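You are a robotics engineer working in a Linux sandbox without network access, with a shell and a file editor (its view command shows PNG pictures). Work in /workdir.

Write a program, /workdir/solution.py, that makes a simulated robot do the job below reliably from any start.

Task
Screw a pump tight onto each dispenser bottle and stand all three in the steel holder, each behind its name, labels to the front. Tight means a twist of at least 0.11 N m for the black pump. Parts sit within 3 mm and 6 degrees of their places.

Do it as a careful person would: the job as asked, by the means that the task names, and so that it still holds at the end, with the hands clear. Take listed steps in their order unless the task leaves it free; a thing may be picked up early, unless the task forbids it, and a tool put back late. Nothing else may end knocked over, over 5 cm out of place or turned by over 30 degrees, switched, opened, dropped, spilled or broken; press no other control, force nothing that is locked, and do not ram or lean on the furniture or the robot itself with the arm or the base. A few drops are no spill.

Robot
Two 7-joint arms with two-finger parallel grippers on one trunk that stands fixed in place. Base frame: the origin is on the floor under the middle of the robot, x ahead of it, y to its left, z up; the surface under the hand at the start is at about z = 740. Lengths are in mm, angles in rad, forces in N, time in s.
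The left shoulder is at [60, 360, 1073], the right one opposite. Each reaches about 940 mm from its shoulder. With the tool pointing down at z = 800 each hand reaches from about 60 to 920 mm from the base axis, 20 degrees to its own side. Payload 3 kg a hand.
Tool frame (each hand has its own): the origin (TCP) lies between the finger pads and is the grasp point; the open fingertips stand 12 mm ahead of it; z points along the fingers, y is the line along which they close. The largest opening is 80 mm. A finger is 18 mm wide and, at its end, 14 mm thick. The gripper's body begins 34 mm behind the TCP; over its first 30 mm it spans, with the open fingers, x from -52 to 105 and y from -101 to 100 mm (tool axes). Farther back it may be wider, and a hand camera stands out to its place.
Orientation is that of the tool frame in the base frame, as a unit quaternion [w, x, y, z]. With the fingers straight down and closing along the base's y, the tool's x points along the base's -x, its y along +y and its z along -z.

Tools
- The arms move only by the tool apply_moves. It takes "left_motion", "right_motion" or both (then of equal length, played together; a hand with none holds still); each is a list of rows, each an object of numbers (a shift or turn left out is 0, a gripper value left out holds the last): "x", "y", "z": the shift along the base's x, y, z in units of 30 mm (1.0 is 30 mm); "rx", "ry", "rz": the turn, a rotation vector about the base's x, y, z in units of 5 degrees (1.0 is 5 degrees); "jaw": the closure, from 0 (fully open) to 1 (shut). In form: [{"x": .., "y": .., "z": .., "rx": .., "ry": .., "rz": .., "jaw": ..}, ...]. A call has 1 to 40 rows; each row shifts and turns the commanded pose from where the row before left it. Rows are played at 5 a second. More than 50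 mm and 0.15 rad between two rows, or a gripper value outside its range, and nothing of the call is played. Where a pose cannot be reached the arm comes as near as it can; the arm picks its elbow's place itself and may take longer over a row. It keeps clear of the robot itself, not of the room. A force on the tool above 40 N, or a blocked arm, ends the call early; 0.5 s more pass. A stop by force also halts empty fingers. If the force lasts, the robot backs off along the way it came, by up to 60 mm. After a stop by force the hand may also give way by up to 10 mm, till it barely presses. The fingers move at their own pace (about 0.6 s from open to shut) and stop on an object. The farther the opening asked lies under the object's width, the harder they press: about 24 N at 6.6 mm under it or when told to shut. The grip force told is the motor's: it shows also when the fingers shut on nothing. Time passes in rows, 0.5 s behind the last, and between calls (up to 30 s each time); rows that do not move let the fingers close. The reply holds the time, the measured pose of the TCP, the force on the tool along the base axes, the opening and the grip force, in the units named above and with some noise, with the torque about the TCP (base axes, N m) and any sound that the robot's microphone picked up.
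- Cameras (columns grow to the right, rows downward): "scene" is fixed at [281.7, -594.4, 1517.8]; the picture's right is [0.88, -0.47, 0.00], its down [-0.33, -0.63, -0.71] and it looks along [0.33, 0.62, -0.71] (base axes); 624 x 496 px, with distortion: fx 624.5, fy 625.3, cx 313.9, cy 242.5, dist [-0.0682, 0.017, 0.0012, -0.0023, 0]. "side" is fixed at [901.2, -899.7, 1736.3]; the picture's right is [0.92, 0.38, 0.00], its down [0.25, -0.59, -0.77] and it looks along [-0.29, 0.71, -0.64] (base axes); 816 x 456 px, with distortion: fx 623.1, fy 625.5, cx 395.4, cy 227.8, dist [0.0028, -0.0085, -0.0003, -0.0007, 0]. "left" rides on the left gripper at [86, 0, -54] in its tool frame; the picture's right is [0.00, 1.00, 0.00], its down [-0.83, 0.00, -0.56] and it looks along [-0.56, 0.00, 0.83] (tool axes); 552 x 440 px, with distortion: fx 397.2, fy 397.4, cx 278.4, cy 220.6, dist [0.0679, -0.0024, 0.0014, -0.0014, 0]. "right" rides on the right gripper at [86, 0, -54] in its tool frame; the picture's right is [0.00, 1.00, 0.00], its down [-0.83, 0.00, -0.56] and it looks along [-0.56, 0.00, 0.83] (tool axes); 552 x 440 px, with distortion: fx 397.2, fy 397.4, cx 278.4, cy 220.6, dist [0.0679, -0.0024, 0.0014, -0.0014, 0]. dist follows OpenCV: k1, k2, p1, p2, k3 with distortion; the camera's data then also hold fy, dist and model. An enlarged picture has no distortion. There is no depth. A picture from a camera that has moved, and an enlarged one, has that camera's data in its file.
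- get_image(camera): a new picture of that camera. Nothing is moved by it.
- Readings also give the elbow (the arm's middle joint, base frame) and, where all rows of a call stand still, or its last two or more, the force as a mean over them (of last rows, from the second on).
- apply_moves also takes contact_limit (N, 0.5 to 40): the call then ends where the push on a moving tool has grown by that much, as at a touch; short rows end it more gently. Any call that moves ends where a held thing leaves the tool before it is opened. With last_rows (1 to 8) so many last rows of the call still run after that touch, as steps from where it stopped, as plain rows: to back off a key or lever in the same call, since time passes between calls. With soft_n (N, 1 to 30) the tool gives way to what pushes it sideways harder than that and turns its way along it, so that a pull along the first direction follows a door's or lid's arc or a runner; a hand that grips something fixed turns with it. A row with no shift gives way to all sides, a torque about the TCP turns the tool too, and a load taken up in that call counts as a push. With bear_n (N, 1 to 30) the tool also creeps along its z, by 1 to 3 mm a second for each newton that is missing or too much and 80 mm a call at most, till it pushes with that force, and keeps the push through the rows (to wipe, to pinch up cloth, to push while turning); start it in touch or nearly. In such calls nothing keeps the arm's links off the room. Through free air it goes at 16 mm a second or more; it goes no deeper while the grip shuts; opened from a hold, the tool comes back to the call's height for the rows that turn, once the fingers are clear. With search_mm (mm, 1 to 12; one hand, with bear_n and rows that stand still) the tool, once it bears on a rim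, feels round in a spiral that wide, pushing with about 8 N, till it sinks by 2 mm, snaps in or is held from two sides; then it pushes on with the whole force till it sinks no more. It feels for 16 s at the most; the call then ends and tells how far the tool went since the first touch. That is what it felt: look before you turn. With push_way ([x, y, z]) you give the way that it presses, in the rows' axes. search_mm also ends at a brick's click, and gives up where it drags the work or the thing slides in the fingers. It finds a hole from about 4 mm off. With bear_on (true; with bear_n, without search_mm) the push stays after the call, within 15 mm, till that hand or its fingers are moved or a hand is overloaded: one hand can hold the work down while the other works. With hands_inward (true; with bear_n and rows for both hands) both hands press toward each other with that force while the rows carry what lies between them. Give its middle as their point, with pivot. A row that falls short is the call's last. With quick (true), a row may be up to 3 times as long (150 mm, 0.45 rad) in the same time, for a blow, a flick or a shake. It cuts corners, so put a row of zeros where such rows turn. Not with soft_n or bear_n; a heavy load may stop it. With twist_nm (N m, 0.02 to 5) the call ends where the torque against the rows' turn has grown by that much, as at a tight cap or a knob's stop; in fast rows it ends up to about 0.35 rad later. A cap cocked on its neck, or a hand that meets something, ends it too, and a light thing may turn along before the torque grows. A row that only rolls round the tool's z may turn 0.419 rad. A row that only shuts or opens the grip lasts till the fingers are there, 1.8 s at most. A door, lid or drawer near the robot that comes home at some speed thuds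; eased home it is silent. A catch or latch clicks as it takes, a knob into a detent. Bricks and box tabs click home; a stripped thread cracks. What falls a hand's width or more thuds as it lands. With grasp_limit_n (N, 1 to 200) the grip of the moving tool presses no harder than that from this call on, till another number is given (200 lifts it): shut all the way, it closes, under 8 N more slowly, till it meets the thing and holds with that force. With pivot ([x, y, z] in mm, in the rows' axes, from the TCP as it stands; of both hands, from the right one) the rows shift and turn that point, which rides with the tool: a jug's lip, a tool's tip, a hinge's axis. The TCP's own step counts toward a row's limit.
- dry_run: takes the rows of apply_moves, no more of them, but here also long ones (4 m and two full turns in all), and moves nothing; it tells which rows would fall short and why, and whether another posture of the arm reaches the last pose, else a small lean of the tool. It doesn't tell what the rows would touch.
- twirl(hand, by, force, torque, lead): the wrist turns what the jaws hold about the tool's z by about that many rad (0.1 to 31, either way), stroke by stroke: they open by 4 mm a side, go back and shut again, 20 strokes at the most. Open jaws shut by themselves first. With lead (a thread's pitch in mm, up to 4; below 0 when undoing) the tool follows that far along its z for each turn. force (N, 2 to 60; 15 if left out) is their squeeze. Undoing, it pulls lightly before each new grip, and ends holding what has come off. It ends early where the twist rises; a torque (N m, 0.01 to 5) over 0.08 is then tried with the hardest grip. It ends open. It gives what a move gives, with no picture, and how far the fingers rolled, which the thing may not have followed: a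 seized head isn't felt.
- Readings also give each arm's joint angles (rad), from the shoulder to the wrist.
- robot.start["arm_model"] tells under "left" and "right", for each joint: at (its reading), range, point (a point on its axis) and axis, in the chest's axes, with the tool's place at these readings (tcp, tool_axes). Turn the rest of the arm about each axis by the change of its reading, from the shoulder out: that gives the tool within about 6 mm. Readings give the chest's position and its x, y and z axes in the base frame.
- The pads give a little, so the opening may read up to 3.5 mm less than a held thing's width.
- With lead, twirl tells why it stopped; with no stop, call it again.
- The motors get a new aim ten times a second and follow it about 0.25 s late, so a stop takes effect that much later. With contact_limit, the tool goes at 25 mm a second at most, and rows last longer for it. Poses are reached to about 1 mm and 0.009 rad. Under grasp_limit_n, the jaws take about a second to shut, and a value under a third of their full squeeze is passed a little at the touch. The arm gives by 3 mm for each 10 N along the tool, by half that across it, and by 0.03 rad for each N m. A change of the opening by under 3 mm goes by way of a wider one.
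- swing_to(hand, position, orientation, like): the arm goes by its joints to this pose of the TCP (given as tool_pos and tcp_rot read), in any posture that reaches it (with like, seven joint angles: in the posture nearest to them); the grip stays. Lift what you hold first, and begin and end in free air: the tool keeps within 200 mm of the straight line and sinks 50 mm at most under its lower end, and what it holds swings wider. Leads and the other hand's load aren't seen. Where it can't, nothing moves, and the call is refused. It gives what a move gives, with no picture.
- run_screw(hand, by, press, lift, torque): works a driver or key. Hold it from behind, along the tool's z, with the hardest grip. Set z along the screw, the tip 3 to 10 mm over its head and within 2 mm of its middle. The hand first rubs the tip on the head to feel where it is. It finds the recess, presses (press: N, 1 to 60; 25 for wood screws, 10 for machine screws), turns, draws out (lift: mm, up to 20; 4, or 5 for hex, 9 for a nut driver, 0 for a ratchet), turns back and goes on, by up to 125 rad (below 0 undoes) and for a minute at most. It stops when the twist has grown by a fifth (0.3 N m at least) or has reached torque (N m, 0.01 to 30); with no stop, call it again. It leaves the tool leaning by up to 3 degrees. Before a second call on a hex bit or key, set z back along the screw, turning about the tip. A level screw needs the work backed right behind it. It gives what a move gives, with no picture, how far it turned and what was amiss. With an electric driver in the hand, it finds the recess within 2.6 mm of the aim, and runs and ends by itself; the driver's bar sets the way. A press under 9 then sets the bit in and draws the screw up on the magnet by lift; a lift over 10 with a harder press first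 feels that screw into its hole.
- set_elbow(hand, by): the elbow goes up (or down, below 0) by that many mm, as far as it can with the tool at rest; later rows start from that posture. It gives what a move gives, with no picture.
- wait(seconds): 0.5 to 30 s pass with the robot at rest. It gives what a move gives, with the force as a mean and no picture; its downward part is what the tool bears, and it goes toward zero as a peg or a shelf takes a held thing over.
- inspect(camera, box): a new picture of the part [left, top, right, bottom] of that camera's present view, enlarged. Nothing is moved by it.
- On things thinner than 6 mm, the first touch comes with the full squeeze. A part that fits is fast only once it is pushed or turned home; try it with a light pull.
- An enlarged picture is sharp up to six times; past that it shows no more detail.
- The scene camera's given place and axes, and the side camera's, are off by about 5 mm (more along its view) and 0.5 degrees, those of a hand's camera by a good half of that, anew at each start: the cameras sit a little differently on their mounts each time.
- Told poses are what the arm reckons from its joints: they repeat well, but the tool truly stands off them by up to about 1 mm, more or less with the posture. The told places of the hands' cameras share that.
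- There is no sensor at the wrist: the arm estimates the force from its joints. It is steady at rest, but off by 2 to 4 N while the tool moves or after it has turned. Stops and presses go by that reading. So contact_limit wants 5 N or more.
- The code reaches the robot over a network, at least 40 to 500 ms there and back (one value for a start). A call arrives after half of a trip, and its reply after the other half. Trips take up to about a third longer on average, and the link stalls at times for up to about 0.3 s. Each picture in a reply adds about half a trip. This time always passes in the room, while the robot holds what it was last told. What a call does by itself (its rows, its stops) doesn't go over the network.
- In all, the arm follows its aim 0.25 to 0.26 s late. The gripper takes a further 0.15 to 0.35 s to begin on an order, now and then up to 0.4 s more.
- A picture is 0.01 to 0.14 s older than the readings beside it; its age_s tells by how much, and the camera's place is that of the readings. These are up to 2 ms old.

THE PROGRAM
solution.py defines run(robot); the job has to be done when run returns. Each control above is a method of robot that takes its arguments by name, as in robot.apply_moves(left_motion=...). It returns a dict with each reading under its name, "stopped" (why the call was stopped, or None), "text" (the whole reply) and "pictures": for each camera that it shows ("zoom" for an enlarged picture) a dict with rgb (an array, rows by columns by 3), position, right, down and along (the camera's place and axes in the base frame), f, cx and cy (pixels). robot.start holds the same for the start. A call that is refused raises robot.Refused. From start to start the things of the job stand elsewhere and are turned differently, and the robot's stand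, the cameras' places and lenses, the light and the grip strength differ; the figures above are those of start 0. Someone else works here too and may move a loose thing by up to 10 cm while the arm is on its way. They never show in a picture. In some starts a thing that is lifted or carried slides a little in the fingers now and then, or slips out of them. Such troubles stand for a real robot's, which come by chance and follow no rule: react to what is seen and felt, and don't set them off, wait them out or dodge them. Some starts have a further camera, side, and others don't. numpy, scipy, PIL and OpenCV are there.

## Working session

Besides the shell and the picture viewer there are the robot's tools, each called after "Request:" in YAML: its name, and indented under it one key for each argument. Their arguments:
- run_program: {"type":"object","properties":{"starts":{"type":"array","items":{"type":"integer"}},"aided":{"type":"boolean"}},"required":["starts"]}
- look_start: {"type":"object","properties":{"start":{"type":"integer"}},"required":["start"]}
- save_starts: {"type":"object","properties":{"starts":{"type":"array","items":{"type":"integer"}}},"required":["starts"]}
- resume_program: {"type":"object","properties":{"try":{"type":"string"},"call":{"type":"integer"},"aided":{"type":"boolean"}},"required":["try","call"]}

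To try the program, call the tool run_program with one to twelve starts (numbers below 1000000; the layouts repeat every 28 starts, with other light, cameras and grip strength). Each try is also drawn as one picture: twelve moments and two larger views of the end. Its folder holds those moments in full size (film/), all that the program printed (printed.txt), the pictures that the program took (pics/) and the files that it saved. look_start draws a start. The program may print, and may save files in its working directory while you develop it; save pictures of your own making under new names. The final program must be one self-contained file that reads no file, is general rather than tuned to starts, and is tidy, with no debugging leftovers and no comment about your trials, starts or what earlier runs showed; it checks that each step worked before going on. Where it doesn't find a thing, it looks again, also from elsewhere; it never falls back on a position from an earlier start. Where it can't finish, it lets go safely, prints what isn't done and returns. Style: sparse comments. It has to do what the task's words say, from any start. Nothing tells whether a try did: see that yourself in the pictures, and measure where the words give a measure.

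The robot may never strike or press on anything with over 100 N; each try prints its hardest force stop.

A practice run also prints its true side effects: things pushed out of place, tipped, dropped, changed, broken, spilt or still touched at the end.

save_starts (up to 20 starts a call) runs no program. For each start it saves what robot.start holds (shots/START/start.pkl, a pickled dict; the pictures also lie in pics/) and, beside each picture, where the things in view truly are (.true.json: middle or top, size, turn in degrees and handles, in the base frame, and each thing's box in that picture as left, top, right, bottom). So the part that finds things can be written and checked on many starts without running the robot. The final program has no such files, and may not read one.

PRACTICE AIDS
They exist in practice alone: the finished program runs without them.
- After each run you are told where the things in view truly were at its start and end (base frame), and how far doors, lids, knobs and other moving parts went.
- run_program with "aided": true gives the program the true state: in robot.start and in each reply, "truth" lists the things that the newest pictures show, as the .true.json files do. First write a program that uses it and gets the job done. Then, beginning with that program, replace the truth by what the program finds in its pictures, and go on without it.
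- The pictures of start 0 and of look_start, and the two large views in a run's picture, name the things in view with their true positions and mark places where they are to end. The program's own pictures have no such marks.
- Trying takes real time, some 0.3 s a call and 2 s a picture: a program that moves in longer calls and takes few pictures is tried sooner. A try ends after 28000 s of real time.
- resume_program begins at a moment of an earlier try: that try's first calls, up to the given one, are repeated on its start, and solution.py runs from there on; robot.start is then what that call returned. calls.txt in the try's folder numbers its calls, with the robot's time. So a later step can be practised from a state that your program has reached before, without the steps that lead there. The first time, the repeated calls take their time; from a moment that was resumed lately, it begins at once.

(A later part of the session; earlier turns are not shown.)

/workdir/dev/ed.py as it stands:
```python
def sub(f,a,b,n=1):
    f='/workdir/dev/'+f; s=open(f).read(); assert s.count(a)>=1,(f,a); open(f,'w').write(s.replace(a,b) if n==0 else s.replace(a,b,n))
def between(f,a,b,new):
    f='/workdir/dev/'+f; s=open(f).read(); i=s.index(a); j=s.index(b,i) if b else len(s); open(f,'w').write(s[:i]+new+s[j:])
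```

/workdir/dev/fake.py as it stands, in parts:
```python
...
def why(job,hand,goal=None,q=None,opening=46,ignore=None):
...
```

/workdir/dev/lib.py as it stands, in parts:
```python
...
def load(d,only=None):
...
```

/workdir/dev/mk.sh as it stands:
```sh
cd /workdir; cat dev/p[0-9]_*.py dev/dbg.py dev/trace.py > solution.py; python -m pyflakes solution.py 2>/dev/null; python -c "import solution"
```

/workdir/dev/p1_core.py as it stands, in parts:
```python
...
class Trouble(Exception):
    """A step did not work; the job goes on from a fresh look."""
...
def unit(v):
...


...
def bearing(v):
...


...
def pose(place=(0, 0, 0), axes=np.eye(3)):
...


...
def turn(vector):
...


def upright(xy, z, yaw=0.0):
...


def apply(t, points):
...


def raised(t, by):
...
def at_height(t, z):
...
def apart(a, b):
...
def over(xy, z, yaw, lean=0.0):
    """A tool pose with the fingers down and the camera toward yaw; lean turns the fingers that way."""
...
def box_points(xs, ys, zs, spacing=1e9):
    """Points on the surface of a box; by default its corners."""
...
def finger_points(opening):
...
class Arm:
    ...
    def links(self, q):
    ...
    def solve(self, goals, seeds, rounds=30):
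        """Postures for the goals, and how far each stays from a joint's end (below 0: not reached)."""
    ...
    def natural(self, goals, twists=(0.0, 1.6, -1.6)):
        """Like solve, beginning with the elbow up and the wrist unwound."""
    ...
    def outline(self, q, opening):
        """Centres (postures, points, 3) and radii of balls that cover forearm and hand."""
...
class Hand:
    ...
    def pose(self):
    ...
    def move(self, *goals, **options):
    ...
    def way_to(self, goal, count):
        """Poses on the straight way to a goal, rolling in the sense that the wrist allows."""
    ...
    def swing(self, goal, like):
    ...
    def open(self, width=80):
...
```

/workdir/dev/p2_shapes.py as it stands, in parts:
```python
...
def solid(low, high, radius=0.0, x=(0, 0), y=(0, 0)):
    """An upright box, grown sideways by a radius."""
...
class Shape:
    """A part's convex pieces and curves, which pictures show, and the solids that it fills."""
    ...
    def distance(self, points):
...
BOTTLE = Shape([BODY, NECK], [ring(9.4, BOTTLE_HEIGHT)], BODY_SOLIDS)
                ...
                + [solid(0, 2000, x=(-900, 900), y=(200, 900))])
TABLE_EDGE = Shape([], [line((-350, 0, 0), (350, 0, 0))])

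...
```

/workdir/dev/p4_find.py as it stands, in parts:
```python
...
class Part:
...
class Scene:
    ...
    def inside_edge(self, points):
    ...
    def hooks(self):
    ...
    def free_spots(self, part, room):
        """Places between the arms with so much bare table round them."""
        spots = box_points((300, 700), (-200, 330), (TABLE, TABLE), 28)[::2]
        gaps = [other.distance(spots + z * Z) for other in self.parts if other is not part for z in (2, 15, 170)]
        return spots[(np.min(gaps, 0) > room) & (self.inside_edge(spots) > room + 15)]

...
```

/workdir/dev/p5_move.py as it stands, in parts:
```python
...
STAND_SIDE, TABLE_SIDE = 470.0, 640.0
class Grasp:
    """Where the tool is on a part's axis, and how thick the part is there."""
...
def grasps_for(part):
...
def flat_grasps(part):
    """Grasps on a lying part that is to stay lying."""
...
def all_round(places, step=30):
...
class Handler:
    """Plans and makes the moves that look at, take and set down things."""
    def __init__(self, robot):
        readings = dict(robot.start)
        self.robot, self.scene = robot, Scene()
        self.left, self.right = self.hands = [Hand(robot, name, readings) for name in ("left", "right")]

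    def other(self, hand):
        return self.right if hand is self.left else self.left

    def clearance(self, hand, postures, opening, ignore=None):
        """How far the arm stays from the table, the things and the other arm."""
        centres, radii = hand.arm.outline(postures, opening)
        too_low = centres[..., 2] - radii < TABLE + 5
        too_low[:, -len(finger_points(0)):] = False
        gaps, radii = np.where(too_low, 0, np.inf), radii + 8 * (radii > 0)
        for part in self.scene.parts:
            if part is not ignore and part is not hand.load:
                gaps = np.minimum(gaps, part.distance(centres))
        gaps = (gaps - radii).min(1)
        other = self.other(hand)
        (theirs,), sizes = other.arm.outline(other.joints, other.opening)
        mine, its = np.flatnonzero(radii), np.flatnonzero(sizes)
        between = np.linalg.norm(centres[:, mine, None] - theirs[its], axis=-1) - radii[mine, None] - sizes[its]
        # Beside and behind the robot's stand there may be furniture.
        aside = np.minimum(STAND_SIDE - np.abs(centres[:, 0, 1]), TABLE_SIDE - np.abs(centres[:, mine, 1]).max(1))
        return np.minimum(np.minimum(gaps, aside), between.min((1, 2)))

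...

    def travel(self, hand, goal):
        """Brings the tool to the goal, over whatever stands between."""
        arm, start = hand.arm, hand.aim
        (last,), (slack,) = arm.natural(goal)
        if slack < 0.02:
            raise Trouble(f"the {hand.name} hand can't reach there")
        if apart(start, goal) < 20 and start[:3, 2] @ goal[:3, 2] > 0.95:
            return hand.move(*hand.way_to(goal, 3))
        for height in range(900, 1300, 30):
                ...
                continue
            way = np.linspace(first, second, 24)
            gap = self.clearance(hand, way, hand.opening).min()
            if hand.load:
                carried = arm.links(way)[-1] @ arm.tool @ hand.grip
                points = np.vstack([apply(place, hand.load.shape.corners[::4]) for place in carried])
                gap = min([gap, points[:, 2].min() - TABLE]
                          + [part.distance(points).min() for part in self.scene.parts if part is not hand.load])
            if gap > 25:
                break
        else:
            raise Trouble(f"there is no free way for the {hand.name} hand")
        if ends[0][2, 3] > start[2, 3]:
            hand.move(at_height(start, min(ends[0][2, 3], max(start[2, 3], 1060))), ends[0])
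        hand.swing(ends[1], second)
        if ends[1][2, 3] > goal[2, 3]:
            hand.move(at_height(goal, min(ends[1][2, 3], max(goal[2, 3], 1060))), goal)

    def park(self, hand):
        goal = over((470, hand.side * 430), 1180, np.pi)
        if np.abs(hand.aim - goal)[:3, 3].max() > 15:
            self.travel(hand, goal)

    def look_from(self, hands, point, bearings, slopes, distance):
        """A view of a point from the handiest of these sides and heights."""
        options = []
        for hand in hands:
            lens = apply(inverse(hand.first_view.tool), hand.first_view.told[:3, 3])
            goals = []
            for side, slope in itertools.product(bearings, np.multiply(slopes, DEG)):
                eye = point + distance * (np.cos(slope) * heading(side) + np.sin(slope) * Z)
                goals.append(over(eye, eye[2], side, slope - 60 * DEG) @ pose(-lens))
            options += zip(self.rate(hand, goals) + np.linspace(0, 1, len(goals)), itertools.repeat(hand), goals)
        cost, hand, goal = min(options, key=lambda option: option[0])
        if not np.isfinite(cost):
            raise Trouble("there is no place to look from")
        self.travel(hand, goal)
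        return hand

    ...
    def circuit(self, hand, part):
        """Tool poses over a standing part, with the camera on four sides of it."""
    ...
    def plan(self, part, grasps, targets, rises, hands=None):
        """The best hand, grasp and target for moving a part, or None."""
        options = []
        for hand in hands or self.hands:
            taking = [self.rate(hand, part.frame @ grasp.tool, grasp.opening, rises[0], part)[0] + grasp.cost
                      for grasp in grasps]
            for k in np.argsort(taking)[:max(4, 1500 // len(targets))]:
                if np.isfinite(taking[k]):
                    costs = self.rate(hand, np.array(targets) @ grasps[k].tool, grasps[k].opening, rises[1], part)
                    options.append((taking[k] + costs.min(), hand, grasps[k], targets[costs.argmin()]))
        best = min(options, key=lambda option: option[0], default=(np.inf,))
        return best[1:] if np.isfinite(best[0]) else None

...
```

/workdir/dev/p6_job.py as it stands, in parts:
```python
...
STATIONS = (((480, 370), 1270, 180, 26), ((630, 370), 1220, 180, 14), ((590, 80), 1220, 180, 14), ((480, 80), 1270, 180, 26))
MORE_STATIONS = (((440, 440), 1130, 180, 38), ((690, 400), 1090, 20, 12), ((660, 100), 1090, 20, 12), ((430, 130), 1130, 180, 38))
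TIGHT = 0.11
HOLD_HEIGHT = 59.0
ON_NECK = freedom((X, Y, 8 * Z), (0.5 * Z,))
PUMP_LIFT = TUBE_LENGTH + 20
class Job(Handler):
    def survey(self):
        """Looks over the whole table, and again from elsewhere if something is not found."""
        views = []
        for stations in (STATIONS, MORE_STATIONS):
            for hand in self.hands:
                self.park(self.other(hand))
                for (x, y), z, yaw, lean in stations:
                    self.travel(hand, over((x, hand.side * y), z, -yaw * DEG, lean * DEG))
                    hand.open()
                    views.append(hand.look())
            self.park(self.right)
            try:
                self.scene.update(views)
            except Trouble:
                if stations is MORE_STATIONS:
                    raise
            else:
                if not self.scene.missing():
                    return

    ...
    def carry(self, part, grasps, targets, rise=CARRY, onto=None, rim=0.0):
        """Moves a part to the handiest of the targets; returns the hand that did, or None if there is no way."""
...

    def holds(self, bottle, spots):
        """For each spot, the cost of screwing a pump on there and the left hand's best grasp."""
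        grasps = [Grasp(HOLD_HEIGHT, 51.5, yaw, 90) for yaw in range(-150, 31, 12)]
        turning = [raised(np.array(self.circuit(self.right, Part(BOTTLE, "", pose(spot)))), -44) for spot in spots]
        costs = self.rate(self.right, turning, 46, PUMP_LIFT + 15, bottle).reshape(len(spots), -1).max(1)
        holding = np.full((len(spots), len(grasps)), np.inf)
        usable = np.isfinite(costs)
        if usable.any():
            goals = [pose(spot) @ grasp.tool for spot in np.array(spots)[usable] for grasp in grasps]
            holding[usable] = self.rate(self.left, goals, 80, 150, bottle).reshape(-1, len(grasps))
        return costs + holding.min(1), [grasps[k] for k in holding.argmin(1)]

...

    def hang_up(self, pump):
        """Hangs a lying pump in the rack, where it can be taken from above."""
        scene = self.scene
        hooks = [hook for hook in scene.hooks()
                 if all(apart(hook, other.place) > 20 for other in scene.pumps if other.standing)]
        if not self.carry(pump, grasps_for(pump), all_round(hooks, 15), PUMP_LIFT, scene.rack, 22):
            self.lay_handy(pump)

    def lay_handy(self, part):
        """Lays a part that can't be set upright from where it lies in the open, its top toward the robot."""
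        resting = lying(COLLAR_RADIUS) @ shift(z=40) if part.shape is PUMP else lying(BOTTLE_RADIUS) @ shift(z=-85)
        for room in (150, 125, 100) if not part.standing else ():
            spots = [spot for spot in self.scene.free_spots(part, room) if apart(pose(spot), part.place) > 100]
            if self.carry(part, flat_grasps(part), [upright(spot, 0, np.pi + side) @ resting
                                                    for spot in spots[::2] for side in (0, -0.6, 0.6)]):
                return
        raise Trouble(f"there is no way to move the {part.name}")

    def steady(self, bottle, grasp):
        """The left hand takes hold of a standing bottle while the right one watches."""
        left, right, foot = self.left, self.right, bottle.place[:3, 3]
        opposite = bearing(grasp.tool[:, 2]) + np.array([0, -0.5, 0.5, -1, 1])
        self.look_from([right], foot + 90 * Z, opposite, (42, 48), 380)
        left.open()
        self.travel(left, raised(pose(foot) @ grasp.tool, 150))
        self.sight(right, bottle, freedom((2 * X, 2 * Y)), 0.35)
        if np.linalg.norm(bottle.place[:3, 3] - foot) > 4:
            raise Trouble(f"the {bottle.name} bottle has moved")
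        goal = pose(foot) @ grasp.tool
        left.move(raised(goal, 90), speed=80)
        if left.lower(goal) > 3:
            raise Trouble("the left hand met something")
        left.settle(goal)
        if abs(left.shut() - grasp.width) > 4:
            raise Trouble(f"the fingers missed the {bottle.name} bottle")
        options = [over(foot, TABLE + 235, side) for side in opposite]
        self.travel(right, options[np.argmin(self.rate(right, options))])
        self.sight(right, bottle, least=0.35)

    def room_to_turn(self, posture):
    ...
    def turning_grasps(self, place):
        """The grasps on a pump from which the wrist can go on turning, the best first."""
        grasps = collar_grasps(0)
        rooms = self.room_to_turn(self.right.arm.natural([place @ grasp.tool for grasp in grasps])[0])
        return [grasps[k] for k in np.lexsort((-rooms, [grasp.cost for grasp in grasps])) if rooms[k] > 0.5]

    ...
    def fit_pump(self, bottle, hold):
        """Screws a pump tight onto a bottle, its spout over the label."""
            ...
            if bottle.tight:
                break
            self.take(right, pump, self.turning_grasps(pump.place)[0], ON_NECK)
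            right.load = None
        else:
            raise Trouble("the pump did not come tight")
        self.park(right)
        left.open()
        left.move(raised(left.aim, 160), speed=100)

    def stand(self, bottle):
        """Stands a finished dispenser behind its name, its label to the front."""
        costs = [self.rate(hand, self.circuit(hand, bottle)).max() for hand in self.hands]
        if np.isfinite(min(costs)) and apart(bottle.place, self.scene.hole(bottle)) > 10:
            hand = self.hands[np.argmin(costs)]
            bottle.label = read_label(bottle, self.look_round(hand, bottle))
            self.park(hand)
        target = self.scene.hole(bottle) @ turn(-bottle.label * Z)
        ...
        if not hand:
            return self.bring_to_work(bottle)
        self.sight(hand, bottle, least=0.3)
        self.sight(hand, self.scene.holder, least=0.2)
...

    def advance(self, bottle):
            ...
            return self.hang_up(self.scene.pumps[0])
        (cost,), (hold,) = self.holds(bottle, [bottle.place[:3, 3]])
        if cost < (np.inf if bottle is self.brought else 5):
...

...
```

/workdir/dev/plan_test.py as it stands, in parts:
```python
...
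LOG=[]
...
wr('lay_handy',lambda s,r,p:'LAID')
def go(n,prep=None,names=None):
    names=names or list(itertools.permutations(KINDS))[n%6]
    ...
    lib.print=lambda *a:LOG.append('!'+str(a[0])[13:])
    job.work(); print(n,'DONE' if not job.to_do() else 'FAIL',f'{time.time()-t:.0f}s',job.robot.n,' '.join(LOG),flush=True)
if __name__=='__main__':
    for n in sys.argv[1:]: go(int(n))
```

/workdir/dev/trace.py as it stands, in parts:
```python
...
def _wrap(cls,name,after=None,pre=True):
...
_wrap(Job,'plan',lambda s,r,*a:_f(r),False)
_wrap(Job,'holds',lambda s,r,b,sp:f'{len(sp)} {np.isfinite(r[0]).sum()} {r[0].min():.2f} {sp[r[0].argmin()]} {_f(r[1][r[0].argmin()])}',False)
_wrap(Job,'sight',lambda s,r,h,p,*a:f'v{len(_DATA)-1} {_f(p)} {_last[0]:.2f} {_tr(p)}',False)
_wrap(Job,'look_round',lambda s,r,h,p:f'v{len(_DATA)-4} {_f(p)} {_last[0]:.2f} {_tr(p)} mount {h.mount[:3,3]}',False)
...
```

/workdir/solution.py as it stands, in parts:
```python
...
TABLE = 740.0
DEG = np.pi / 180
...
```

View /workdir/dev/m.jpg

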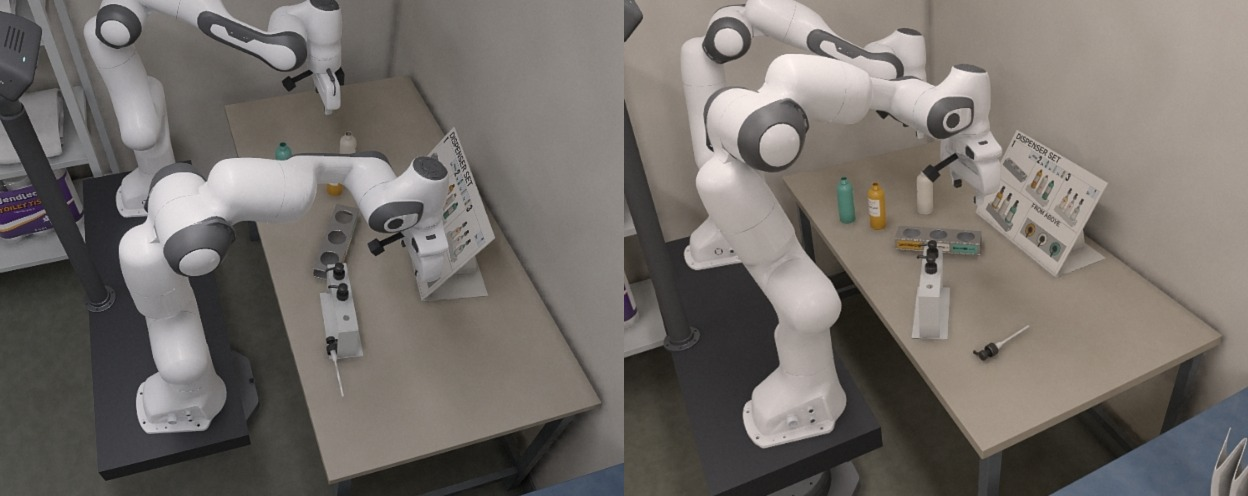

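```bash
cd /workdir/dev && export OMP_NUM_THREADS=1 OPENBLAS_NUM_THREADS=1; python - <<'EOF'
from ed import *
between('p5_move.py','    def clearance','    def travel','''    def clearance(self, hand, postures, opening, ignore=None, beside=None):
        """How far the arm stays from the things and from the other arm, as that stands or in the posture beside."""
        centres, radii = hand.arm.outline(postures, opening)
        other, balls = self.other(hand), np.flatnonzero(radii)
        too_low = (centres[..., 2] - radii)[:, :-len(finger_points(0))].min(1) < TABLE + 5
        # Beside the robot's stand and past the table's ends there may be furniture.
        too_wide = (np.abs(centres[:, 0, 1]) > STAND_SIDE) | (np.abs(centres[:, balls, 1]).max(1) > TABLE_SIDE)
        radii = radii + 8 * (radii > 0)
        gaps = [part.distance(centres) for part in self.scene.parts + self.bases if part not in (ignore, hand.load)]
        theirs, sizes = other.arm.outline(other.joints if beside is None else beside, other.opening)
        between = np.linalg.norm(centres[:, balls, None] - theirs[:, None, balls], axis=-1) - sizes[balls]
        nearest = np.minimum((np.min(gaps, 0) - radii).min(1), (between.min(2) - radii[balls]).min(1))
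        return np.where(too_low | too_wide, -1.0, nearest)

    def rate(self, hand, goals, opening=80, rise=0, ignore=None, beside=None):
        """What it costs to bring the tool down on each goal; infinite where it can't be done."""
        goals = np.reshape(goals, (-1, 4, 4))
        postures, slack = hand.arm.natural(goals)
        if rise:
            slack = np.minimum(slack, hand.arm.solve(raised(goals, rise), postures)[1])
        costs = np.full(len(goals), np.inf)
        reached = np.flatnonzero(slack > 0.09)
        for batch in np.array_split(reached, len(reached) // 200 + 1) if len(reached) else []:
            gap = self.clearance(hand, postures[batch], opening, ignore, beside)
            costs[batch] = np.where(gap > 3, 0.4 / np.minimum(slack[batch], 0.6) + 20 / np.clip(gap, 3, 40), np.inf)
        return costs

''')
sub('p5_move.py','''for name in ("left", "right")]
''','''for name in ("left", "right")]
        self.bases = [Part(ARM_BASE, "arm", upright(hand.arm.shoulder, TABLE)) for hand in self.hands]
''')
sub('p2_shapes.py','TABLE_EDGE =','ARM_BASE = Shape(solids=[solid(0, 320, 100)])\nTABLE_EDGE =')
between('p6_job.py','    def holds(','    def hang_up','''    def holds(self, bottle, spots, extras=0.0):
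        """Yields the best spots for screwing a pump on, each with its cost and the left hand's grasp."""
        left, right = self.hands
        grasps = [Grasp(HOLD_HEIGHT, 51.5, yaw, 90) for yaw in range(-150, 31, 12)]
        turning = np.array([raised(np.array(self.circuit(right, Part(BOTTLE, "", pose(spot)))), -44) for spot in spots])
        costs = self.rate(right, turning, 46, PUMP_LIFT + 15, bottle).reshape(len(spots), -1).max(1) + extras
        pairs = list(itertools.product(np.flatnonzero(np.isfinite(costs)), grasps))
        if not pairs:
            return
        goals = np.array([pose(spots[k]) @ grasp.tool for k, grasp in pairs])
        costs = self.rate(left, goals, 80, 160, bottle) + [costs[k] for k, _ in pairs]
        at_rack, used = [over(hook[:2, 3], hook[2, 3] + 70, np.pi) for hook in self.scene.hooks()], set()
        for best in np.argsort(costs)[:np.isfinite(costs).sum()]:
            k, grasp = pairs[best]
            if k not in used:
                working = right.arm.natural([*turning[k], *raised(turning[k], PUMP_LIFT), *at_rack])[0]
                if self.clearance(right, working, 46, bottle, left.arm.natural(goals[best])[0]).min() > 12:
                    used.add(k)
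                    yield pose(spots[k]), costs[best], grasp

    def bring_to_work(self, bottle):
        """Stands a bottle where one hand can hold it while the other turns."""
        scene = self.scene
        spots = scene.free_spots(bottle, 55)
        lengths = sum(np.linalg.norm(spots - part.place[:3, 3], axis=1) for part in (bottle, scene.rack))
        places = (place for place, _, _ in self.holds(bottle, spots, lengths / 400 + 150 / scene.inside_edge(spots)))
        anywhere = [] if bottle.standing and not bottle.tight else map(pose, spots[::3])
        choices = itertools.islice(places, 2), itertools.islice(places, 0, 36, 3), anywhere
        if not any(self.carry(bottle, grasps_for(bottle), all_round(choice)) for choice in choices):
            self.lay_handy(bottle)

''')
between('p6_job.py','        (cost,), (hold,) = self.holds','        self.bring_to_work(bottle)\n        self.brought','''        for _, cost, hold in self.holds(bottle, [bottle.place[:3, 3]]):
            if cost < 6 or bottle is self.brought:
                return self.fit_pump(bottle, hold)
''')
sub('p6_job.py','((690, 400), 1090, 20, 12), ((660, 100), 1090, 20, 12)','((690, 400), 1090, 0, 12), ((660, 100), 1090, 0, 12)')
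sub('p6_job.py','z, -yaw * DEG','z, yaw * DEG')
sub('p5_move.py','''                    costs = self.rate(hand, np.array(targets) @ grasps[k].tool, grasps[k].opening, rises[1], part)''','''                    goals = raised(np.array(targets) @ grasps[k].tool, 6)
                    costs = self.rate(hand, goals, grasps[k].opening, rises[1], part)''')
sub('p5_move.py','''            if gap > 25:
                break''','''            if gap > (25 if height < 1100 else 5):
                break''')
between('trace.py',"_wrap(Job,'holds'","_wrap(Job,'sight'","")
sub('plan_test.py',"' '.join(LOG)","' '.join(LOG)[:330]")
EOF
(timeout 550 python plan_test.py 0 2 4 &  timeout 550 python plan_test.py 1 3 5; wait)
```

```text
1 DONE 55s 399 shaL ^50 hold(487,51,-90) pumR ^299 shaL ^69 shoL ^50 hold(460,79,-102) pumR ^299 shoL ^69 conL ^50 hold(513,163,-90) pumR ^299 conL ^69
0 DONE 60s 432 shaR ^50 hold(540,-88,6) pumR ^299 shaL ^69 conL ^67 hold(567,-116,6) pumR ^299 conL ^69 pumR90 shoL ^50 hold(567,-61,-6) pumR ^299 shoL ^69
3 FAIL 41s 311 shaL ^67 ! there is no free way for the left hand. ! there is no free way for the left hand. ! there is no free way for the left hand. shoL ^154 ! there is no free way for the left hand. ! there is no free way for the left hand. ! there is no free way for the left hand. conL ^50 hold(407,274,-114) pumR ^299 conR ^69 ! there is n
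2 FAIL 61s 492 shaL ^50 hold(407,-5,6) pum- pum- ! no pump can be taken from the rack. hold(407,-5,6) pum- pum- ! no pump can be taken from the rack. hold(407,-5,6) pum- pum- ! no pump can be taken from the rack. conL ^50 hold(540,191,-126) pumR ^299 conL ^69 shoL ^50 hold(487,191,-114) pumR ^299 shoL ^69 pum- pumR110 LAID pumR75 ! there is no
5 DONE 37s 444 shaL ^50 hold(540,51,6) pumR ^299 shaR ^69 conL ^50 hold(487,-144,-18) pumR ^299 conL ^69 pumR65 shoL ^50 hold(487,-144,-18) pumR ^299 shoL ^69
4 DONE 30s 421 hold(432,233,-66) pumR ^299 shaR ^69 shoL ^50 hold(487,-5,6) pumR ^299 shoL ^69 pumR65 conL ^50 hold(487,-88,-6) pumR ^299 conL ^69
```

```bash
cd /workdir/dev && export OMP_NUM_THREADS=1 OPENBLAS_NUM_THREADS=1; python - <<'EOF'
from ed import *
sub('plan_test.py','def go(n','''_tr=Handler.travel; SEEN=set()
def tr(s,h,g):
    try: return _tr(s,h,g)
    except Trouble as e:
        key=str(g[:3,3].round())
        if key not in SEEN:
            SEEN.add(key); print('   ',e,h.aim[:3,3],g[:3,3],'\\n     from',why(s,h,q=h.joints),'\\n     to',why(s,h,g),'\\n     hi',why(s,h,at_height(g,1150)),'\\n     way',why(s,h,q=np.linspace(h.joints,h.arm.natural(g)[0][0],24)).split('] ',1)[1])
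        raise
Handler.travel=tr
_fp=Job.fetch_pump
def fp(s,seat):
    try: return _fp(s,seat)
    except Trouble as e:
        key=str(seat[:3,3].round())
        if key not in SEEN and 'no pump' in str(e):
            SEEN.add(key)
            for g in s.turning_grasps(seat)[:2]: print('    seat',why(s,s.right,raised(seat,60)@g.tool),'\\n    pump',why(s,s.right,s.scene.pumps[0].place@g.tool,ignore=s.scene.pumps[0]))
        raise
Job.fetch_pump=fp
def go(n''')
sub('plan_test.py',"' '.join(LOG)[:330]","' '.join(k for k,_ in itertools.groupby(LOG)).replace(' ^299','').replace(' ^69','').replace(' ^50','').replace('hold','').replace(' pumR ',' ')[:330]")
EOF
(timeout 550 python plan_test.py 2 6 8 10 12 14 16 &  timeout 550 python plan_test.py 3 7 9 11 13 15 17; wait)
```

```text
    there is no free way for the left hand [ 470.  430. 1180.] [403.34  -5.82 949.  ] 
     from slack 9.00 q[-0.17 -0.46 -0.    2.25 -0.    1.34 -0.17]  
     to slack 0.66 q[ 1.42  0.34 -0.19  2.38 -1.55  1.51 -0.43] shamp:34 
     hi slack 0.63 q[ 1.29 -0.12 -0.05  2.41 -1.58  1.56 -0.86]  
     way shamp:20 arm[10, 12, 14]:-15
    there is no free way for the left hand [ 470.  430. 1180.] [ 403.34 -117.4   949.  ] 
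     from slack 9.00 q[-0.17 -0.46 -0.    2.25 -0.    1.34 -0.17]  
     to slack 0.62 q[ 1.57  0.57 -0.28  2.02 -1.43  1.48 -0.58] showe:34 
     hi slack 0.63 q[ 1.47  0.17 -0.17  2.05 -1.52  1.59 -0.92]  
     way showe:18 arm[12, 12, 14]:-16
3 FAIL 44s 311 shaL ^67 ! there is no free way for the left hand. shoL ^154 ! there is no free way for the left hand. conL (407,274,-114) conR ! there is no free way for the left hand.
    seat slack -1.00 q[ 0.75  0.01  0.05  2.38 -0.    0.76 -3.65] arm[0, 5, 1]:-5 
    pump slack 0.47 q[ 0.39  0.04  0.    2.57  0.    0.54 -2.78] rack:4
    seat slack 0.66 q[ 0.8   0.01  0.    2.38  0.    0.76 -0.77] arm[0, 5, 1]:-5 
    pump slack 0.47 q[0.39 0.04 0.   2.57 0.   0.54 0.36] rack:4
    there is no free way for the right hand [417.99 275.06 809.03] [ 477.08 -190.33 1030.91] 
     from slack 9.00 q[ 1.18  0.92 -0.09  1.35 -0.23  0.93 -1.28]  
     to slack 0.66 q[-0.11  0.23  0.1   2.11  0.89  1.8  -2.51]  
     hi slack 0.62 q[-0.1   0.07  0.07  2.03  0.96  1.97 -2.32]  
     way holde:34 shamp:38 condi:-8 showe:-19
    there is no free way for the right hand [ 417.99  275.06 1000.  ] [ 470. -430. 1180.] 
     from slack 9.00 q[ 1.17  0.67 -0.06  1.28 -0.23  1.24 -1.35] pump:22 
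     to slack 0.71 q[-0.17 -0.46  0.    2.25  0.    1.34 -0.17]  
     hi slack 0.71 q[-0.17 -0.45  0.    2.33  0.    1.27 -0.17]  
     way pump:22 arm[1, 12, 6]:39
2 FAIL 68s 492 shaL (407,-5,6) pum- ! no pump can be taken from the rack. (407,-5,6) pum- ! no pump can be taken from the rack. (407,-5,6) pum- ! no pump can be taken from the rack. conL (540,191,-126) conL shoL (487,191,-114) shoL pum- pumR110 LAID pumR75 ! there is no free way for the right hand. pumR75 ! there is no free way for the right h
    there is no free way for the left hand [ 470.  430. 1180.] [376.97 -90.17 949.  ] 
     from slack 9.00 q[-0.17 -0.46 -0.    2.25 -0.    1.34 -0.17]  
     to slack 0.60 q[ 1.57  0.59 -0.24  1.98 -1.23  1.64 -0.6 ] shamp:34 
     hi slack 0.61 q[ 1.51  0.21 -0.16  2.   -1.36  1.8  -0.92]  
     way shamp:17 arm[11, 12, 14]:-64
    there is no free way for the right hand [391.32 302.95 809.03] [ 502.16 -208.54 1030.91] 
     from slack 9.00 q[ 1.22  0.97 -0.09  1.25 -0.22  0.98 -1.25]  
     to slack 0.62 q[-0.16  0.29  0.11  2.03  0.88  1.83 -2.49]  
     hi slack 0.59 q[-0.14  0.13  0.08  1.95  0.94  2.   -2.31]  
     way condi:-20 showe:-10
    there is no free way for the right hand [ 391.32  302.95 1000.  ] [ 470. -430. 1180.] 
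     from slack 9.00 q[ 1.21  0.73 -0.07  1.17 -0.22  1.3  -1.31] pump:22 
     to slack 0.71 q[-0.17 -0.45  0.    2.25  0.    1.34 -0.17]  
     hi slack 0.71 q[-0.17 -0.45  0.    2.33  0.    1.27 -0.17]  
     way pump:22 arm[2, 12, 6]:25
7 FAIL 59s 440 shaL ^67 ! there is no free way for the left hand. (388,288,-114) shoR conL (540,163,-78) conL pum- pumR110 LAID pumR75 ! there is no free way for the right hand. pumR75 ! there is no free way for the right hand. pumR75 ! there is no free way for the right hand. pumR75 ! there is no free way for the right hand.
6 DONE 48s 396 shaL (433,135,-90) shaL shoL (433,135,-90) shoR conL (433,135,-90) conL
9 DONE 38s 398 (525,242,-102) conL shaR (407,191,-138) shaR pumR65 shoR12 (407,163,-114) shoR
11 DONE 19s 362 (531,182,-138) shaL (323,244,-90) shoR pumL75 (447,253,-114) conR
    seat slack 0.71 q[ 0.73  0.11  0.    2.24  0.    0.79 -0.85] arm[0, 5, 1]:-2 
    pump slack 0.51 q[0.47 0.06 0.   2.53 0.   0.55 0.83] rack:4
    seat slack 0.18 q[ 0.73  0.11  0.    2.24  0.    0.79 -3.46] arm[0, 5, 1]:-2 
    pump slack 0.51 q[ 0.47  0.06 -0.    2.53  0.    0.55 -1.78] rack:4
    the right hand can't reach there [433.33 -32.63 959.3 ] [433.33 -32.63 955.3 ] 
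     from slack 9.00 q[ 1.6   0.01 -0.88  2.38  0.01  0.76  1.84] shamp:29 arm[0, 5, 1]:6 
     to slack -1.00 q[ 0.64  0.01  0.08  2.38 -0.    0.75 -3.65] shamp:24 arm[0, 5, 1]:6 
     hi slack -1.00 q[ 1.26 -0.23 -0.49  2.09 -0.11  1.26 -3.65]  
     way shamp:24 arm[9, 5, 1]:6
8 DONE 62s 565 shaL (460,-5,-6) pum- ! no pump can be taken from the rack. (460,-5,-6) pum- ! no pump can be taken from the rack. (460,-5,-6) pum- ! no pump can be taken from the rack. conL (540,218,-114) conL shoL (513,218,-90) shoL pumR90 shaR (433,-33,-6) ! the right hand can't reach there. (433,-33,-6) shaL
13 DONE 53s 449 shaR (460,-5,6) shaR conL (433,-33,6) conL pumR75 shoL (433,-33,6) shoL
10 DONE 36s 371 (456,198,-78) shaR conL (460,218,-114) conL shoR24 ^52 (407,218,-114) shoR
12 DONE 42s 412 (542,218,-66) shaL conL (540,23,6) conL pumR75 shoL (593,-33,18) shoL
15 DONE 64s 449 shaL (567,107,-102) shaR shoL ^56 (593,107,-66) shoL pum- pumL90 LAID pumR75 conL (460,218,-114) conR
14 DONE 51s 434 shaL ^67 (487,-61,18) shaL shoL (513,-88,6) shoR pumR75 conL (487,-61,18) conL
17 DONE 40s 369 (569,182,-54) shaR12 shoL (540,-33,6) shoL conL (513,-116,-6) conL
16 DONE 45s 432 shaL (540,51,-66) shaR conL (540,107,-102) conL pumR65 shoL (540,107,-78) shoL
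```

```bash
cd /workdir/dev && export OMP_NUM_THREADS=1 OPENBLAS_NUM_THREADS=1; python - <<'EOF'
from ed import *
between('p5_move.py','    def travel','    def park','''    def crossing(self, hand, goal, posture, height):
        """The room that a swing to the goal at this height has, its two ends and its last posture."""
        arm, ends = hand.arm, []
        for low in (hand.aim, goal):
            end = at_height(low, max(low[2, 3], height))
            inward = (arm.shoulder - end[:3, 3]) * (1, 1, 0)
            if np.linalg.norm(inward) > 700:
                end[:3, 3] += 0.4 * unit(inward) * max(end[2, 3] - max(low[2, 3], 1060), 0)
            ends.append(end)
        (first, second), slack = arm.solve(ends, np.array([hand.joints, posture]))
        way = np.linspace(first, second, 24)
        gaps = [self.clearance(hand, way, hand.opening).min() if slack.min() >= 0 else -1]
        if hand.load:
            carried = arm.links(way)[-1] @ arm.tool @ hand.grip
            points = np.vstack([apply(place, hand.load.shape.corners[::4]) for place in carried])
            gaps += [part.distance(points).min() for part in self.scene.parts if part is not hand.load]
            gaps.append(points[:, 2].min() - TABLE)
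        return min(gaps), ends, second

    def travel(self, hand, goal):
        """Brings the tool to the goal, over whatever stands between."""
        start = hand.aim
        if apart(start, goal) < 20 and start[:3, 2] @ goal[:3, 2] > 0.95:
            return hand.move(*hand.way_to(goal, 3) if start[:3, 0] @ goal[:3, 0] < 0.9 else [goal])
        (posture,), (slack,) = hand.arm.natural(goal)
        if slack < 0.02:
            raise Trouble(f"the {hand.name} hand can't reach there")
        gap, (first, last), posture = max((self.crossing(hand, goal, posture, height) for height in range(900, 1300, 40)),
                                          key=lambda option: min(option[0], 25))
        if gap < 3:
            raise Trouble(f"there is no free way for the {hand.name} hand")
        if first[2, 3] > start[2, 3]:
            hand.move(at_height(start, min(first[2, 3], max(start[2, 3], 1060))), first)
        hand.swing(last, posture)
        if last[2, 3] > goal[2, 3]:
            hand.move(at_height(goal, min(last[2, 3], max(goal[2, 3], 1060))), goal)

''')
sub('p5_move.py','''            costs[batch] = np.where(gap > 3, 0.4 / np.minimum(slack[batch], 0.6) + 20 / np.clip(gap, 3, 40), np.inf)
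        return costs''','''            costs[batch] = np.where(gap > 3, 0.4 / np.minimum(slack[batch], 0.6) + 20 / np.clip(gap, 3, 40), np.inf)
        return costs + np.maximum(-hand.side * goals[:, 1, 3] - 100, 0) / 200''')
sub('p6_job.py','''        self.look_from([right], foot + 90 * Z, opposite, (42, 48), 380)
        left.open()
        self.travel(left, raised(pose(foot) @ grasp.tool, 150))
''','''        left.open()
        self.park(right)
        self.travel(left, raised(pose(foot) @ grasp.tool, HOLD_RISE))
        self.look_from([right], foot + 90 * Z, opposite, (42, 50), 380)
''')
sub('p6_job.py','np.array([0, -0.5, 0.5, -1, 1])','np.array([0, -0.5, 0.5, -1, 1, -1.4, 1.4])')
sub('p6_job.py','HOLD_HEIGHT = 59.0','HOLD_HEIGHT, HOLD_RISE = 59.0, 170.0')
sub('p6_job.py','goals, 80, 160, bottle','goals, 80, HOLD_RISE, bottle')
sub('p6_job.py','raised(left.aim, 160)','raised(left.aim, HOLD_RISE)')
sub('p6_job.py','''                working = right.arm.natural([*turning[k], *raised(turning[k], PUMP_LIFT), *at_rack])[0]''','''                working = right.arm.natural(np.vstack([at_rack] + [raised(turning[k], z) for z in (0, 50, 100, 150)]))[0]''')
sub('p6_job.py','''        rooms = self.room_to_turn(self.right.arm.natural([place @ grasp.tool for grasp in grasps])[0])
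''','''        postures, slack = self.right.arm.natural([place @ grasp.tool for grasp in grasps])
        rooms = self.room_to_turn(postures) * (slack > 0.1)
''')
sub('p4_find.py','box_points((300, 700), (-200, 330)','box_points((300, 700), (-400, 400)')
sub('p4_find.py','Places between the arms with','Places within reach with')
between('p6_job.py','        for room in (150, 125, 100)','        raise Trouble(f"there is no way to move the {part','''        for room in (150, 125, 100) if not part.standing else ():
            spots = [pose(spot - TABLE * Z) for spot in self.scene.free_spots(part, room)[::2]]
            spots = sorted((spot for spot in spots if apart(spot, part.place) > 100), key=lambda s: apart(s, part.place))
            places = [spot @ turn(yaw * DEG * Z) @ resting for spot in spots for yaw in (180, 145, 215)]
            if any(self.carry(part, flat_grasps(part), choice) for choice in (places[:12], places[12:])):
                return
''')
sub('plan_test.py',"SEEN=set()","SEEN=set(); V=os.environ.get('V')")
sub('plan_test.py',"if key not in SEEN","if V and key not in SEEN",0)
EOF
(timeout 570 python plan_test.py 2 8 18 20 22 24 26 0 &  timeout 570 python plan_test.py 3 7 19 21 23 25 27 17; wait)
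```

```text
3 FAIL 120s 511 shaL ^67 (407,-14,18) pum- ! no pump can be taken from the rack. (407,-14,18) pum- ! no pump can be taken from the rack. (407,-14,18) pum- ! no pump can be taken from the rack. shoL ^154 (407,-124,18) shoL ^154 conL ^157 (407,-152,6) conL ^154 pumR75 (407,-14,18) pum- ! no pump can be taken from the rack. (407,-14,18) pum- ! no 
2 FAIL 133s 537 shaL (407,-14,-6) pum- ! no pump can be taken from the rack. (407,-14,-6) pum- ! no pump can be taken from the rack. (407,-14,-6) pum- ! no pump can be taken from the rack. conL (540,207,-138) conL shoL (460,152,-102) shoL pum- pumR110 LAID pumR90 shaL (380,-69,6) ! there is no free way for the right hand.
7 DONE 94s 442 shaL ^67 (380,-97,18) shaL (388,288,-114) shoR pum- pumR110 LAID pumR90 conL (593,124,-66) conL
8 DONE 128s 545 shaL (460,14,6) pum- ! no pump can be taken from the rack. (460,14,6) pum- ! no pump can be taken from the rack. (460,14,6) pum- ! no pump can be taken from the rack. conL (593,179,-114) conL shoL (487,234,-114) shoL pumR90 shaL (433,-41,-6) shaL
19 DONE 79s 436 shaL ^67 (567,-69,18) shaR conL ^67 (567,-97,6) conR pumR90 shoL ^92 (567,-97,6) shoR
18 DONE 69s 413 shaL ^67 (513,14,6) shaL (484,270,-126) conL pumR65 shoL12 ^51 (460,-69,-6) shoL
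21 FAIL 144s 553 shaL ^67 (487,14,30) shaL shoL ^67 (513,41,30) shoL pum- pumR90 LAID pumR75 conL ^67 (540,69,18) pum- ! no pump can be taken from the rack. (540,69,18) pum- ! no pump can be taken from the rack. (540,69,18) pum- ! no pump can be taken from the rack. (540,69,18) pum- ! no pump can be taken from the rack. (540,69,18) pum- ! no pum
20 DONE 109s 389 shaL (540,97,-102) shaL shoL (540,124,-78) shoL conL (540,124,-78) conL
23 DONE 98s 420 (528,166,-66) shaL shoL (593,41,-78) shoL pumR75 conL (620,-41,-6) conL
22 DONE 116s 452 shaL (593,41,-102) shaR shoL (567,41,-78) shoL pum- pumR90 LAID pumL75 conL (593,97,-78) conR
```

```bash
cd /workdir/dev && export OMP_NUM_THREADS=1 OPENBLAS_NUM_THREADS=1; python - <<'EOF'
from ed import *
sub('plan_test.py',"""s.scene.pumps[0]))
""","""s.scene.pumps[0]))
            print('    left',s.left.joints,s.left.arm.natural(s.left.pose)[0][0],[round(bearing(g.tool[:,0])/DEG) for g in s.turning_grasps(seat)])
            if V=='2': raise KeyboardInterrupt
""")
sub('plan_test.py',"    for n in sys.argv[1:]: go(int(n))","    for n in sys.argv[1:]:\n        with contextlib.suppress(KeyboardInterrupt): go(int(n))")
EOF
(V=2 timeout 570 python plan_test.py 2 8 3 &  V=2 timeout 570 python plan_test.py 21; wait)
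```

```text
    seat slack 0.54 q[ 0.73  0.4   0.    1.81  0.    0.93 -2.94] arm[0, 4, 1]:-2 
    pump slack 0.65 q[ 0.43  0.35  0.    2.1   0.    0.69 -0.28] rack:4
    seat slack 0.54 q[0.73 0.4  0.   1.81 0.   0.93 0.21] arm[0, 4, 1]:-2 
    pump slack 0.22 q[ 0.43  0.35  0.    2.1   0.    0.69 -3.43] rack:4
    left [ 1.05  0.77 -0.16  2.17 -1.86  1.4  -0.17] [ 1.25  0.81 -0.35  2.16 -1.78  1.28 -0.14] [-90, 90, -60, -120, 120, 60]
    seat slack 0.64 q[ 0.78 -0.01  0.    2.4   0.    0.75 -0.79] arm[0, 6, 1]:-8 
    pump slack 0.47 q[0.39 0.04 0.   2.57 0.   0.54 0.36] rack:4
    seat slack 0.24 q[ 0.78 -0.01  0.    2.4   0.    0.75 -3.4 ] arm[0, 6, 1]:-9 
    pump slack 0.47 q[ 0.39  0.04  0.    2.57  0.    0.54 -2.26] rack:4
    left [ 1.26  0.69 -0.06  2.38 -2.03  1.51 -0.05] [ 1.48  0.72 -0.26  2.37 -1.96  1.38 -0.  ] [-90, 60, -60, -120]
    seat slack 0.69 q[ 0.75  0.14  0.    2.2   0.    0.8  -0.82] arm[0, 5, 1]:-7 
    pump slack 0.51 q[0.47 0.06 0.   2.53 0.   0.55 0.83] rack:4
    seat slack 0.21 q[ 0.75  0.14  0.    2.2   0.    0.8  -3.44] arm[0, 5, 1]:-7 
    pump slack 0.51 q[ 0.47  0.06 -0.    2.53  0.    0.55 -1.78] rack:4
    left [ 1.2   0.73 -0.11  2.28 -1.91  1.46 -0.11] [ 1.41  0.76 -0.3   2.27 -1.83  1.34 -0.07] [-90, 60, -60, -120]
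3 FAIL 132s 511 shaL ^67 (407,-14,18) pum- ! no pump can be taken from the rack. (407,-14,18) pum- ! no pump can be taken from the rack. (407,-14,18) pum- ! no pump can be taken from the rack. shoL ^154 (407,-124,18) shoL ^154 conL ^157 (407,-152,6) conL ^154 pumR75 (407,-14,18) pum- ! no pump can be taken from the rack. (407,-14,18) pum- ! no 
```

```bash
cd /workdir/dev && export OMP_NUM_THREADS=1 OPENBLAS_NUM_THREADS=1; python - <<'EOF'
from ed import *
between('p6_job.py','    def holds(','    def hang_up','''    def hold(self, bottle, spot):
        """What it costs to screw a pump on at a spot, and the left hand's best grasp there."""
        left, right = self.hands
        turning = raised(np.array(self.circuit(right, Part(BOTTLE, "", pose(spot)))), -44)
        cost = self.rate(right, turning, 46, PUMP_LIFT + 15, bottle).max()
        if np.isinf(cost):
            return cost, None
        goals = np.array([pose(spot) @ grasp.tool for grasp in HOLDS])
        costs = cost + self.rate(left, goals, 80, HOLD_RISE, bottle)
        usable = np.flatnonzero(np.isfinite(costs))
        if len(usable):
            at_rack = [over(hook[:2, 3], hook[2, 3] + 70, np.pi) for hook in self.scene.hooks()]
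            working = right.arm.natural(np.vstack([at_rack] + [raised(turning[1:3], z) for z in (0, 50, 100, 150)]))[0]
            holding = left.arm.solve(goals[usable], left.arm.natural(raised(goals[usable], HOLD_RISE))[0])[0]
            for k, posture in zip(usable, holding):
                gap = self.clearance(right, working, 46, bottle, posture).min()
                costs[k] += 40 / min(gap, 50) if gap > 14 else np.inf
        return costs.min(), HOLDS[costs.argmin()]

    def work_spots(self, bottle):
        """The places where one hand can hold the bottle while the other turns, the best first."""
        scene, found = self.scene, []
        spots = scene.free_spots(bottle, 55)
        lengths = sum(np.linalg.norm(spots - part.place[:3, 3], axis=1) for part in (bottle, scene.rack))
        extras = lengths / 400 + 150 / scene.inside_edge(spots)
        for k in np.argsort(extras):
            cost = self.hold(bottle, spots[k])[0] if len(found) < 24 else np.inf
            if np.isfinite(cost):
                found.append((cost + extras[k], k))
        return [pose(spots[k]) for _, k in sorted(found)]

    def bring_to_work(self, bottle):
        """Stands a bottle on a work spot or, failing that, anywhere."""
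        best = self.work_spots(bottle)
        anywhere = [] if bottle.standing and not bottle.tight else map(pose, self.scene.free_spots(bottle, 55)[::3])
        choices = best[:2], best[2::2], anywhere
        if not any(self.carry(bottle, grasps_for(bottle), all_round(choice)) for choice in choices):
            self.lay_handy(bottle)

''')
between('p6_job.py','        for _, cost, hold in self.holds','        self.bring_to_work(bottle)\n        self.brought','''        cost, hold = self.hold(bottle, bottle.place[:3, 3])
        if cost < (np.inf if bottle is self.brought else 8):
            return self.fit_pump(bottle, hold)
''')
sub('p6_job.py','HOLD_HEIGHT, HOLD_RISE = 59.0, 170.0','HOLDS, HOLD_RISE = [Grasp(59, 51.5, yaw, 90) for yaw in range(-150, 31, 12)], 170.0')
sub('p5_move.py','''        gap, (first, last), posture = max((self.crossing(hand, goal, posture, height) for height in range(900, 1300, 40)),
                                          key=lambda option: min(option[0], 25))
''','''        options = []
        for height in range(900, 1300, 40):
            if not options or options[-1][0] < 25:
                options.append(self.crossing(hand, goal, posture, height))
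        gap, (first, last), posture = max(options, key=lambda option: option[0])
''')
EOF
(python plan_test.py `seq 0 2 27` > /tmp/a.txt 2>&1 &  python plan_test.py `seq 1 2 27` > /tmp/b.txt 2>&1; wait); sort -n /tmp/a.txt /tmp/b.txt | cut -c1-260
```

```text
Still running in the background as job /tmp/bash_jobs.1000/4ce6470f8395 (pid 4208).
```

```bash
sleep 120; sort -n /tmp/a.txt /tmp/b.txt | cut -c1-260
```

```text
0 DONE 74s 434 shaL (540,-69,18) shaL conL ^67 (540,-97,6) conL pumR90 shoL (567,-69,-6) shoL
1 DONE 102s 386 shaL (487,41,-66) shaL shoL (487,97,-90) shoL conL (513,124,-90) conL
2 DONE 142s 465 shaL (407,-14,-66) shaL conL (380,-97,6) conL pum- pumR110 LAID pumR90 shoL (460,152,-102) shoL
3 FAIL 42s 112 shaL ^67 (407,-69,-78) ! there is no free way for the right hand.
4 DONE 74s 420 (432,233,-66) shaL shoL (487,69,-66) shoL pumR65 conL (487,-97,-6) conL
5 DONE 98s 440 shaL (513,-41,-6) shaR conL (513,97,-102) conL pumR65 shoL (487,124,-114) shoL
6 DONE 118s 385 shaL (433,152,-90) shaL shoL (433,124,-90) shoL conL (433,124,-90) conL
7 DONE 101s 433 shaL ^67 (407,-97,30) shaL (388,288,-126) NOWAY shoR pum- pumR110 LAID pumR90 conL (593,124,-66) conL
8 DONE 112s 432 shaL (487,-41,-6) shaL conL (593,179,-114) conL pumR90 shoL (487,234,-114) shoL
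9 DONE 70s 391 (525,242,-102) conL shaR (407,152,-114) shaL pumR65 shoL12 (407,152,-102) shoR
10 DONE 46s 377 (456,198,-78) shaR conL (487,207,-102) conL shoL24 (433,207,-114) shoL
11 DONE 41s 387 (531,182,-138) shaL shoR (540,124,-126) shoL pumR55 (447,253,-114) conL
12 DONE 57s 416 (542,218,-66) shaL conL (540,-124,-6) conL pumR75 shoL (593,-41,6) shoL
13 DONE 85s 446 shaL (460,-69,-6) shaR conL (433,-69,6) conL pumR75 shoL (460,-41,18) shoL
14 DONE 93s 426 shaL ^67 (487,-69,-6) shaL shoL (513,-69,6) shoL pumR75 conL (540,152,-90) conL
15 FAIL 87s 355 shaL (593,97,-78) shaL shoL ^56 (593,97,-78) shoL pum- pumR110 ! the right hand can't reach there. pum- pumR110 ! the right hand can't reach there. pum- pumR110 ! the right hand can't reach there. pum- pumR110 ! the right hand can't reach there
16 DONE 112s 438 shaL (487,41,-90) shaR conL (540,97,-102) conL pumR65 shoL (513,97,-102) shoL
17 DONE 77s 374 (569,182,-54) shaL24 shoL (540,-41,6) shoL conL (513,-97,-6) conL
18 DONE 71s 412 shaL ^67 (460,-41,18) shaL (484,270,-126) conL pumR65 shoL12 ^51 (460,-69,-6) shoL
19 DONE 93s 436 shaL ^67 (567,-69,18) shaR conL ^67 (567,-97,6) conR pumR90 shoL ^92 (567,-97,6) shoR
20 DONE 92s 389 shaL (540,97,-102) shaL shoL (540,124,-78) shoL conL (540,124,-90) conL
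21 DONE 118s 474 shaL ^83 (513,-234,-18) shaL shoL ^67 (487,-41,18) shoL pum- pumR90 LAID pumR75 conL ^67 (487,-14,-78) conL
22 DONE 78s 452 shaL (593,41,-102) shaR shoL (567,41,-78) shoL pum- pumR90 LAID pumL75 conL (593,97,-78) conR
23 DONE 59s 420 (528,166,-66) shaL shoL (593,41,-78) shoL pumR75 conL (620,-41,-6) conL
24 DONE 96s 424 shaL (593,179,-138) shaL shoL (540,179,-54) shoL pumL75 conL (513,207,-102) conL
25 DONE 68s 412 shaL ^67 (513,-69,6) shaL conL ^67 (513,-97,-6) conL shoL ^90 (540,-97,6) shoR
26 DONE 91s 468 shaL ^67 (460,-179,-6) shaL shoL ^67 (433,-124,-18) shoL pum- pumR125 LAID pumR75 conL ^83 (433,-124,-18) conL
27 DONE 41s 390 (467,195,-138) shaL conL (460,-69,18) conR shoL24 ^60 (433,-97,-6) shoL
```

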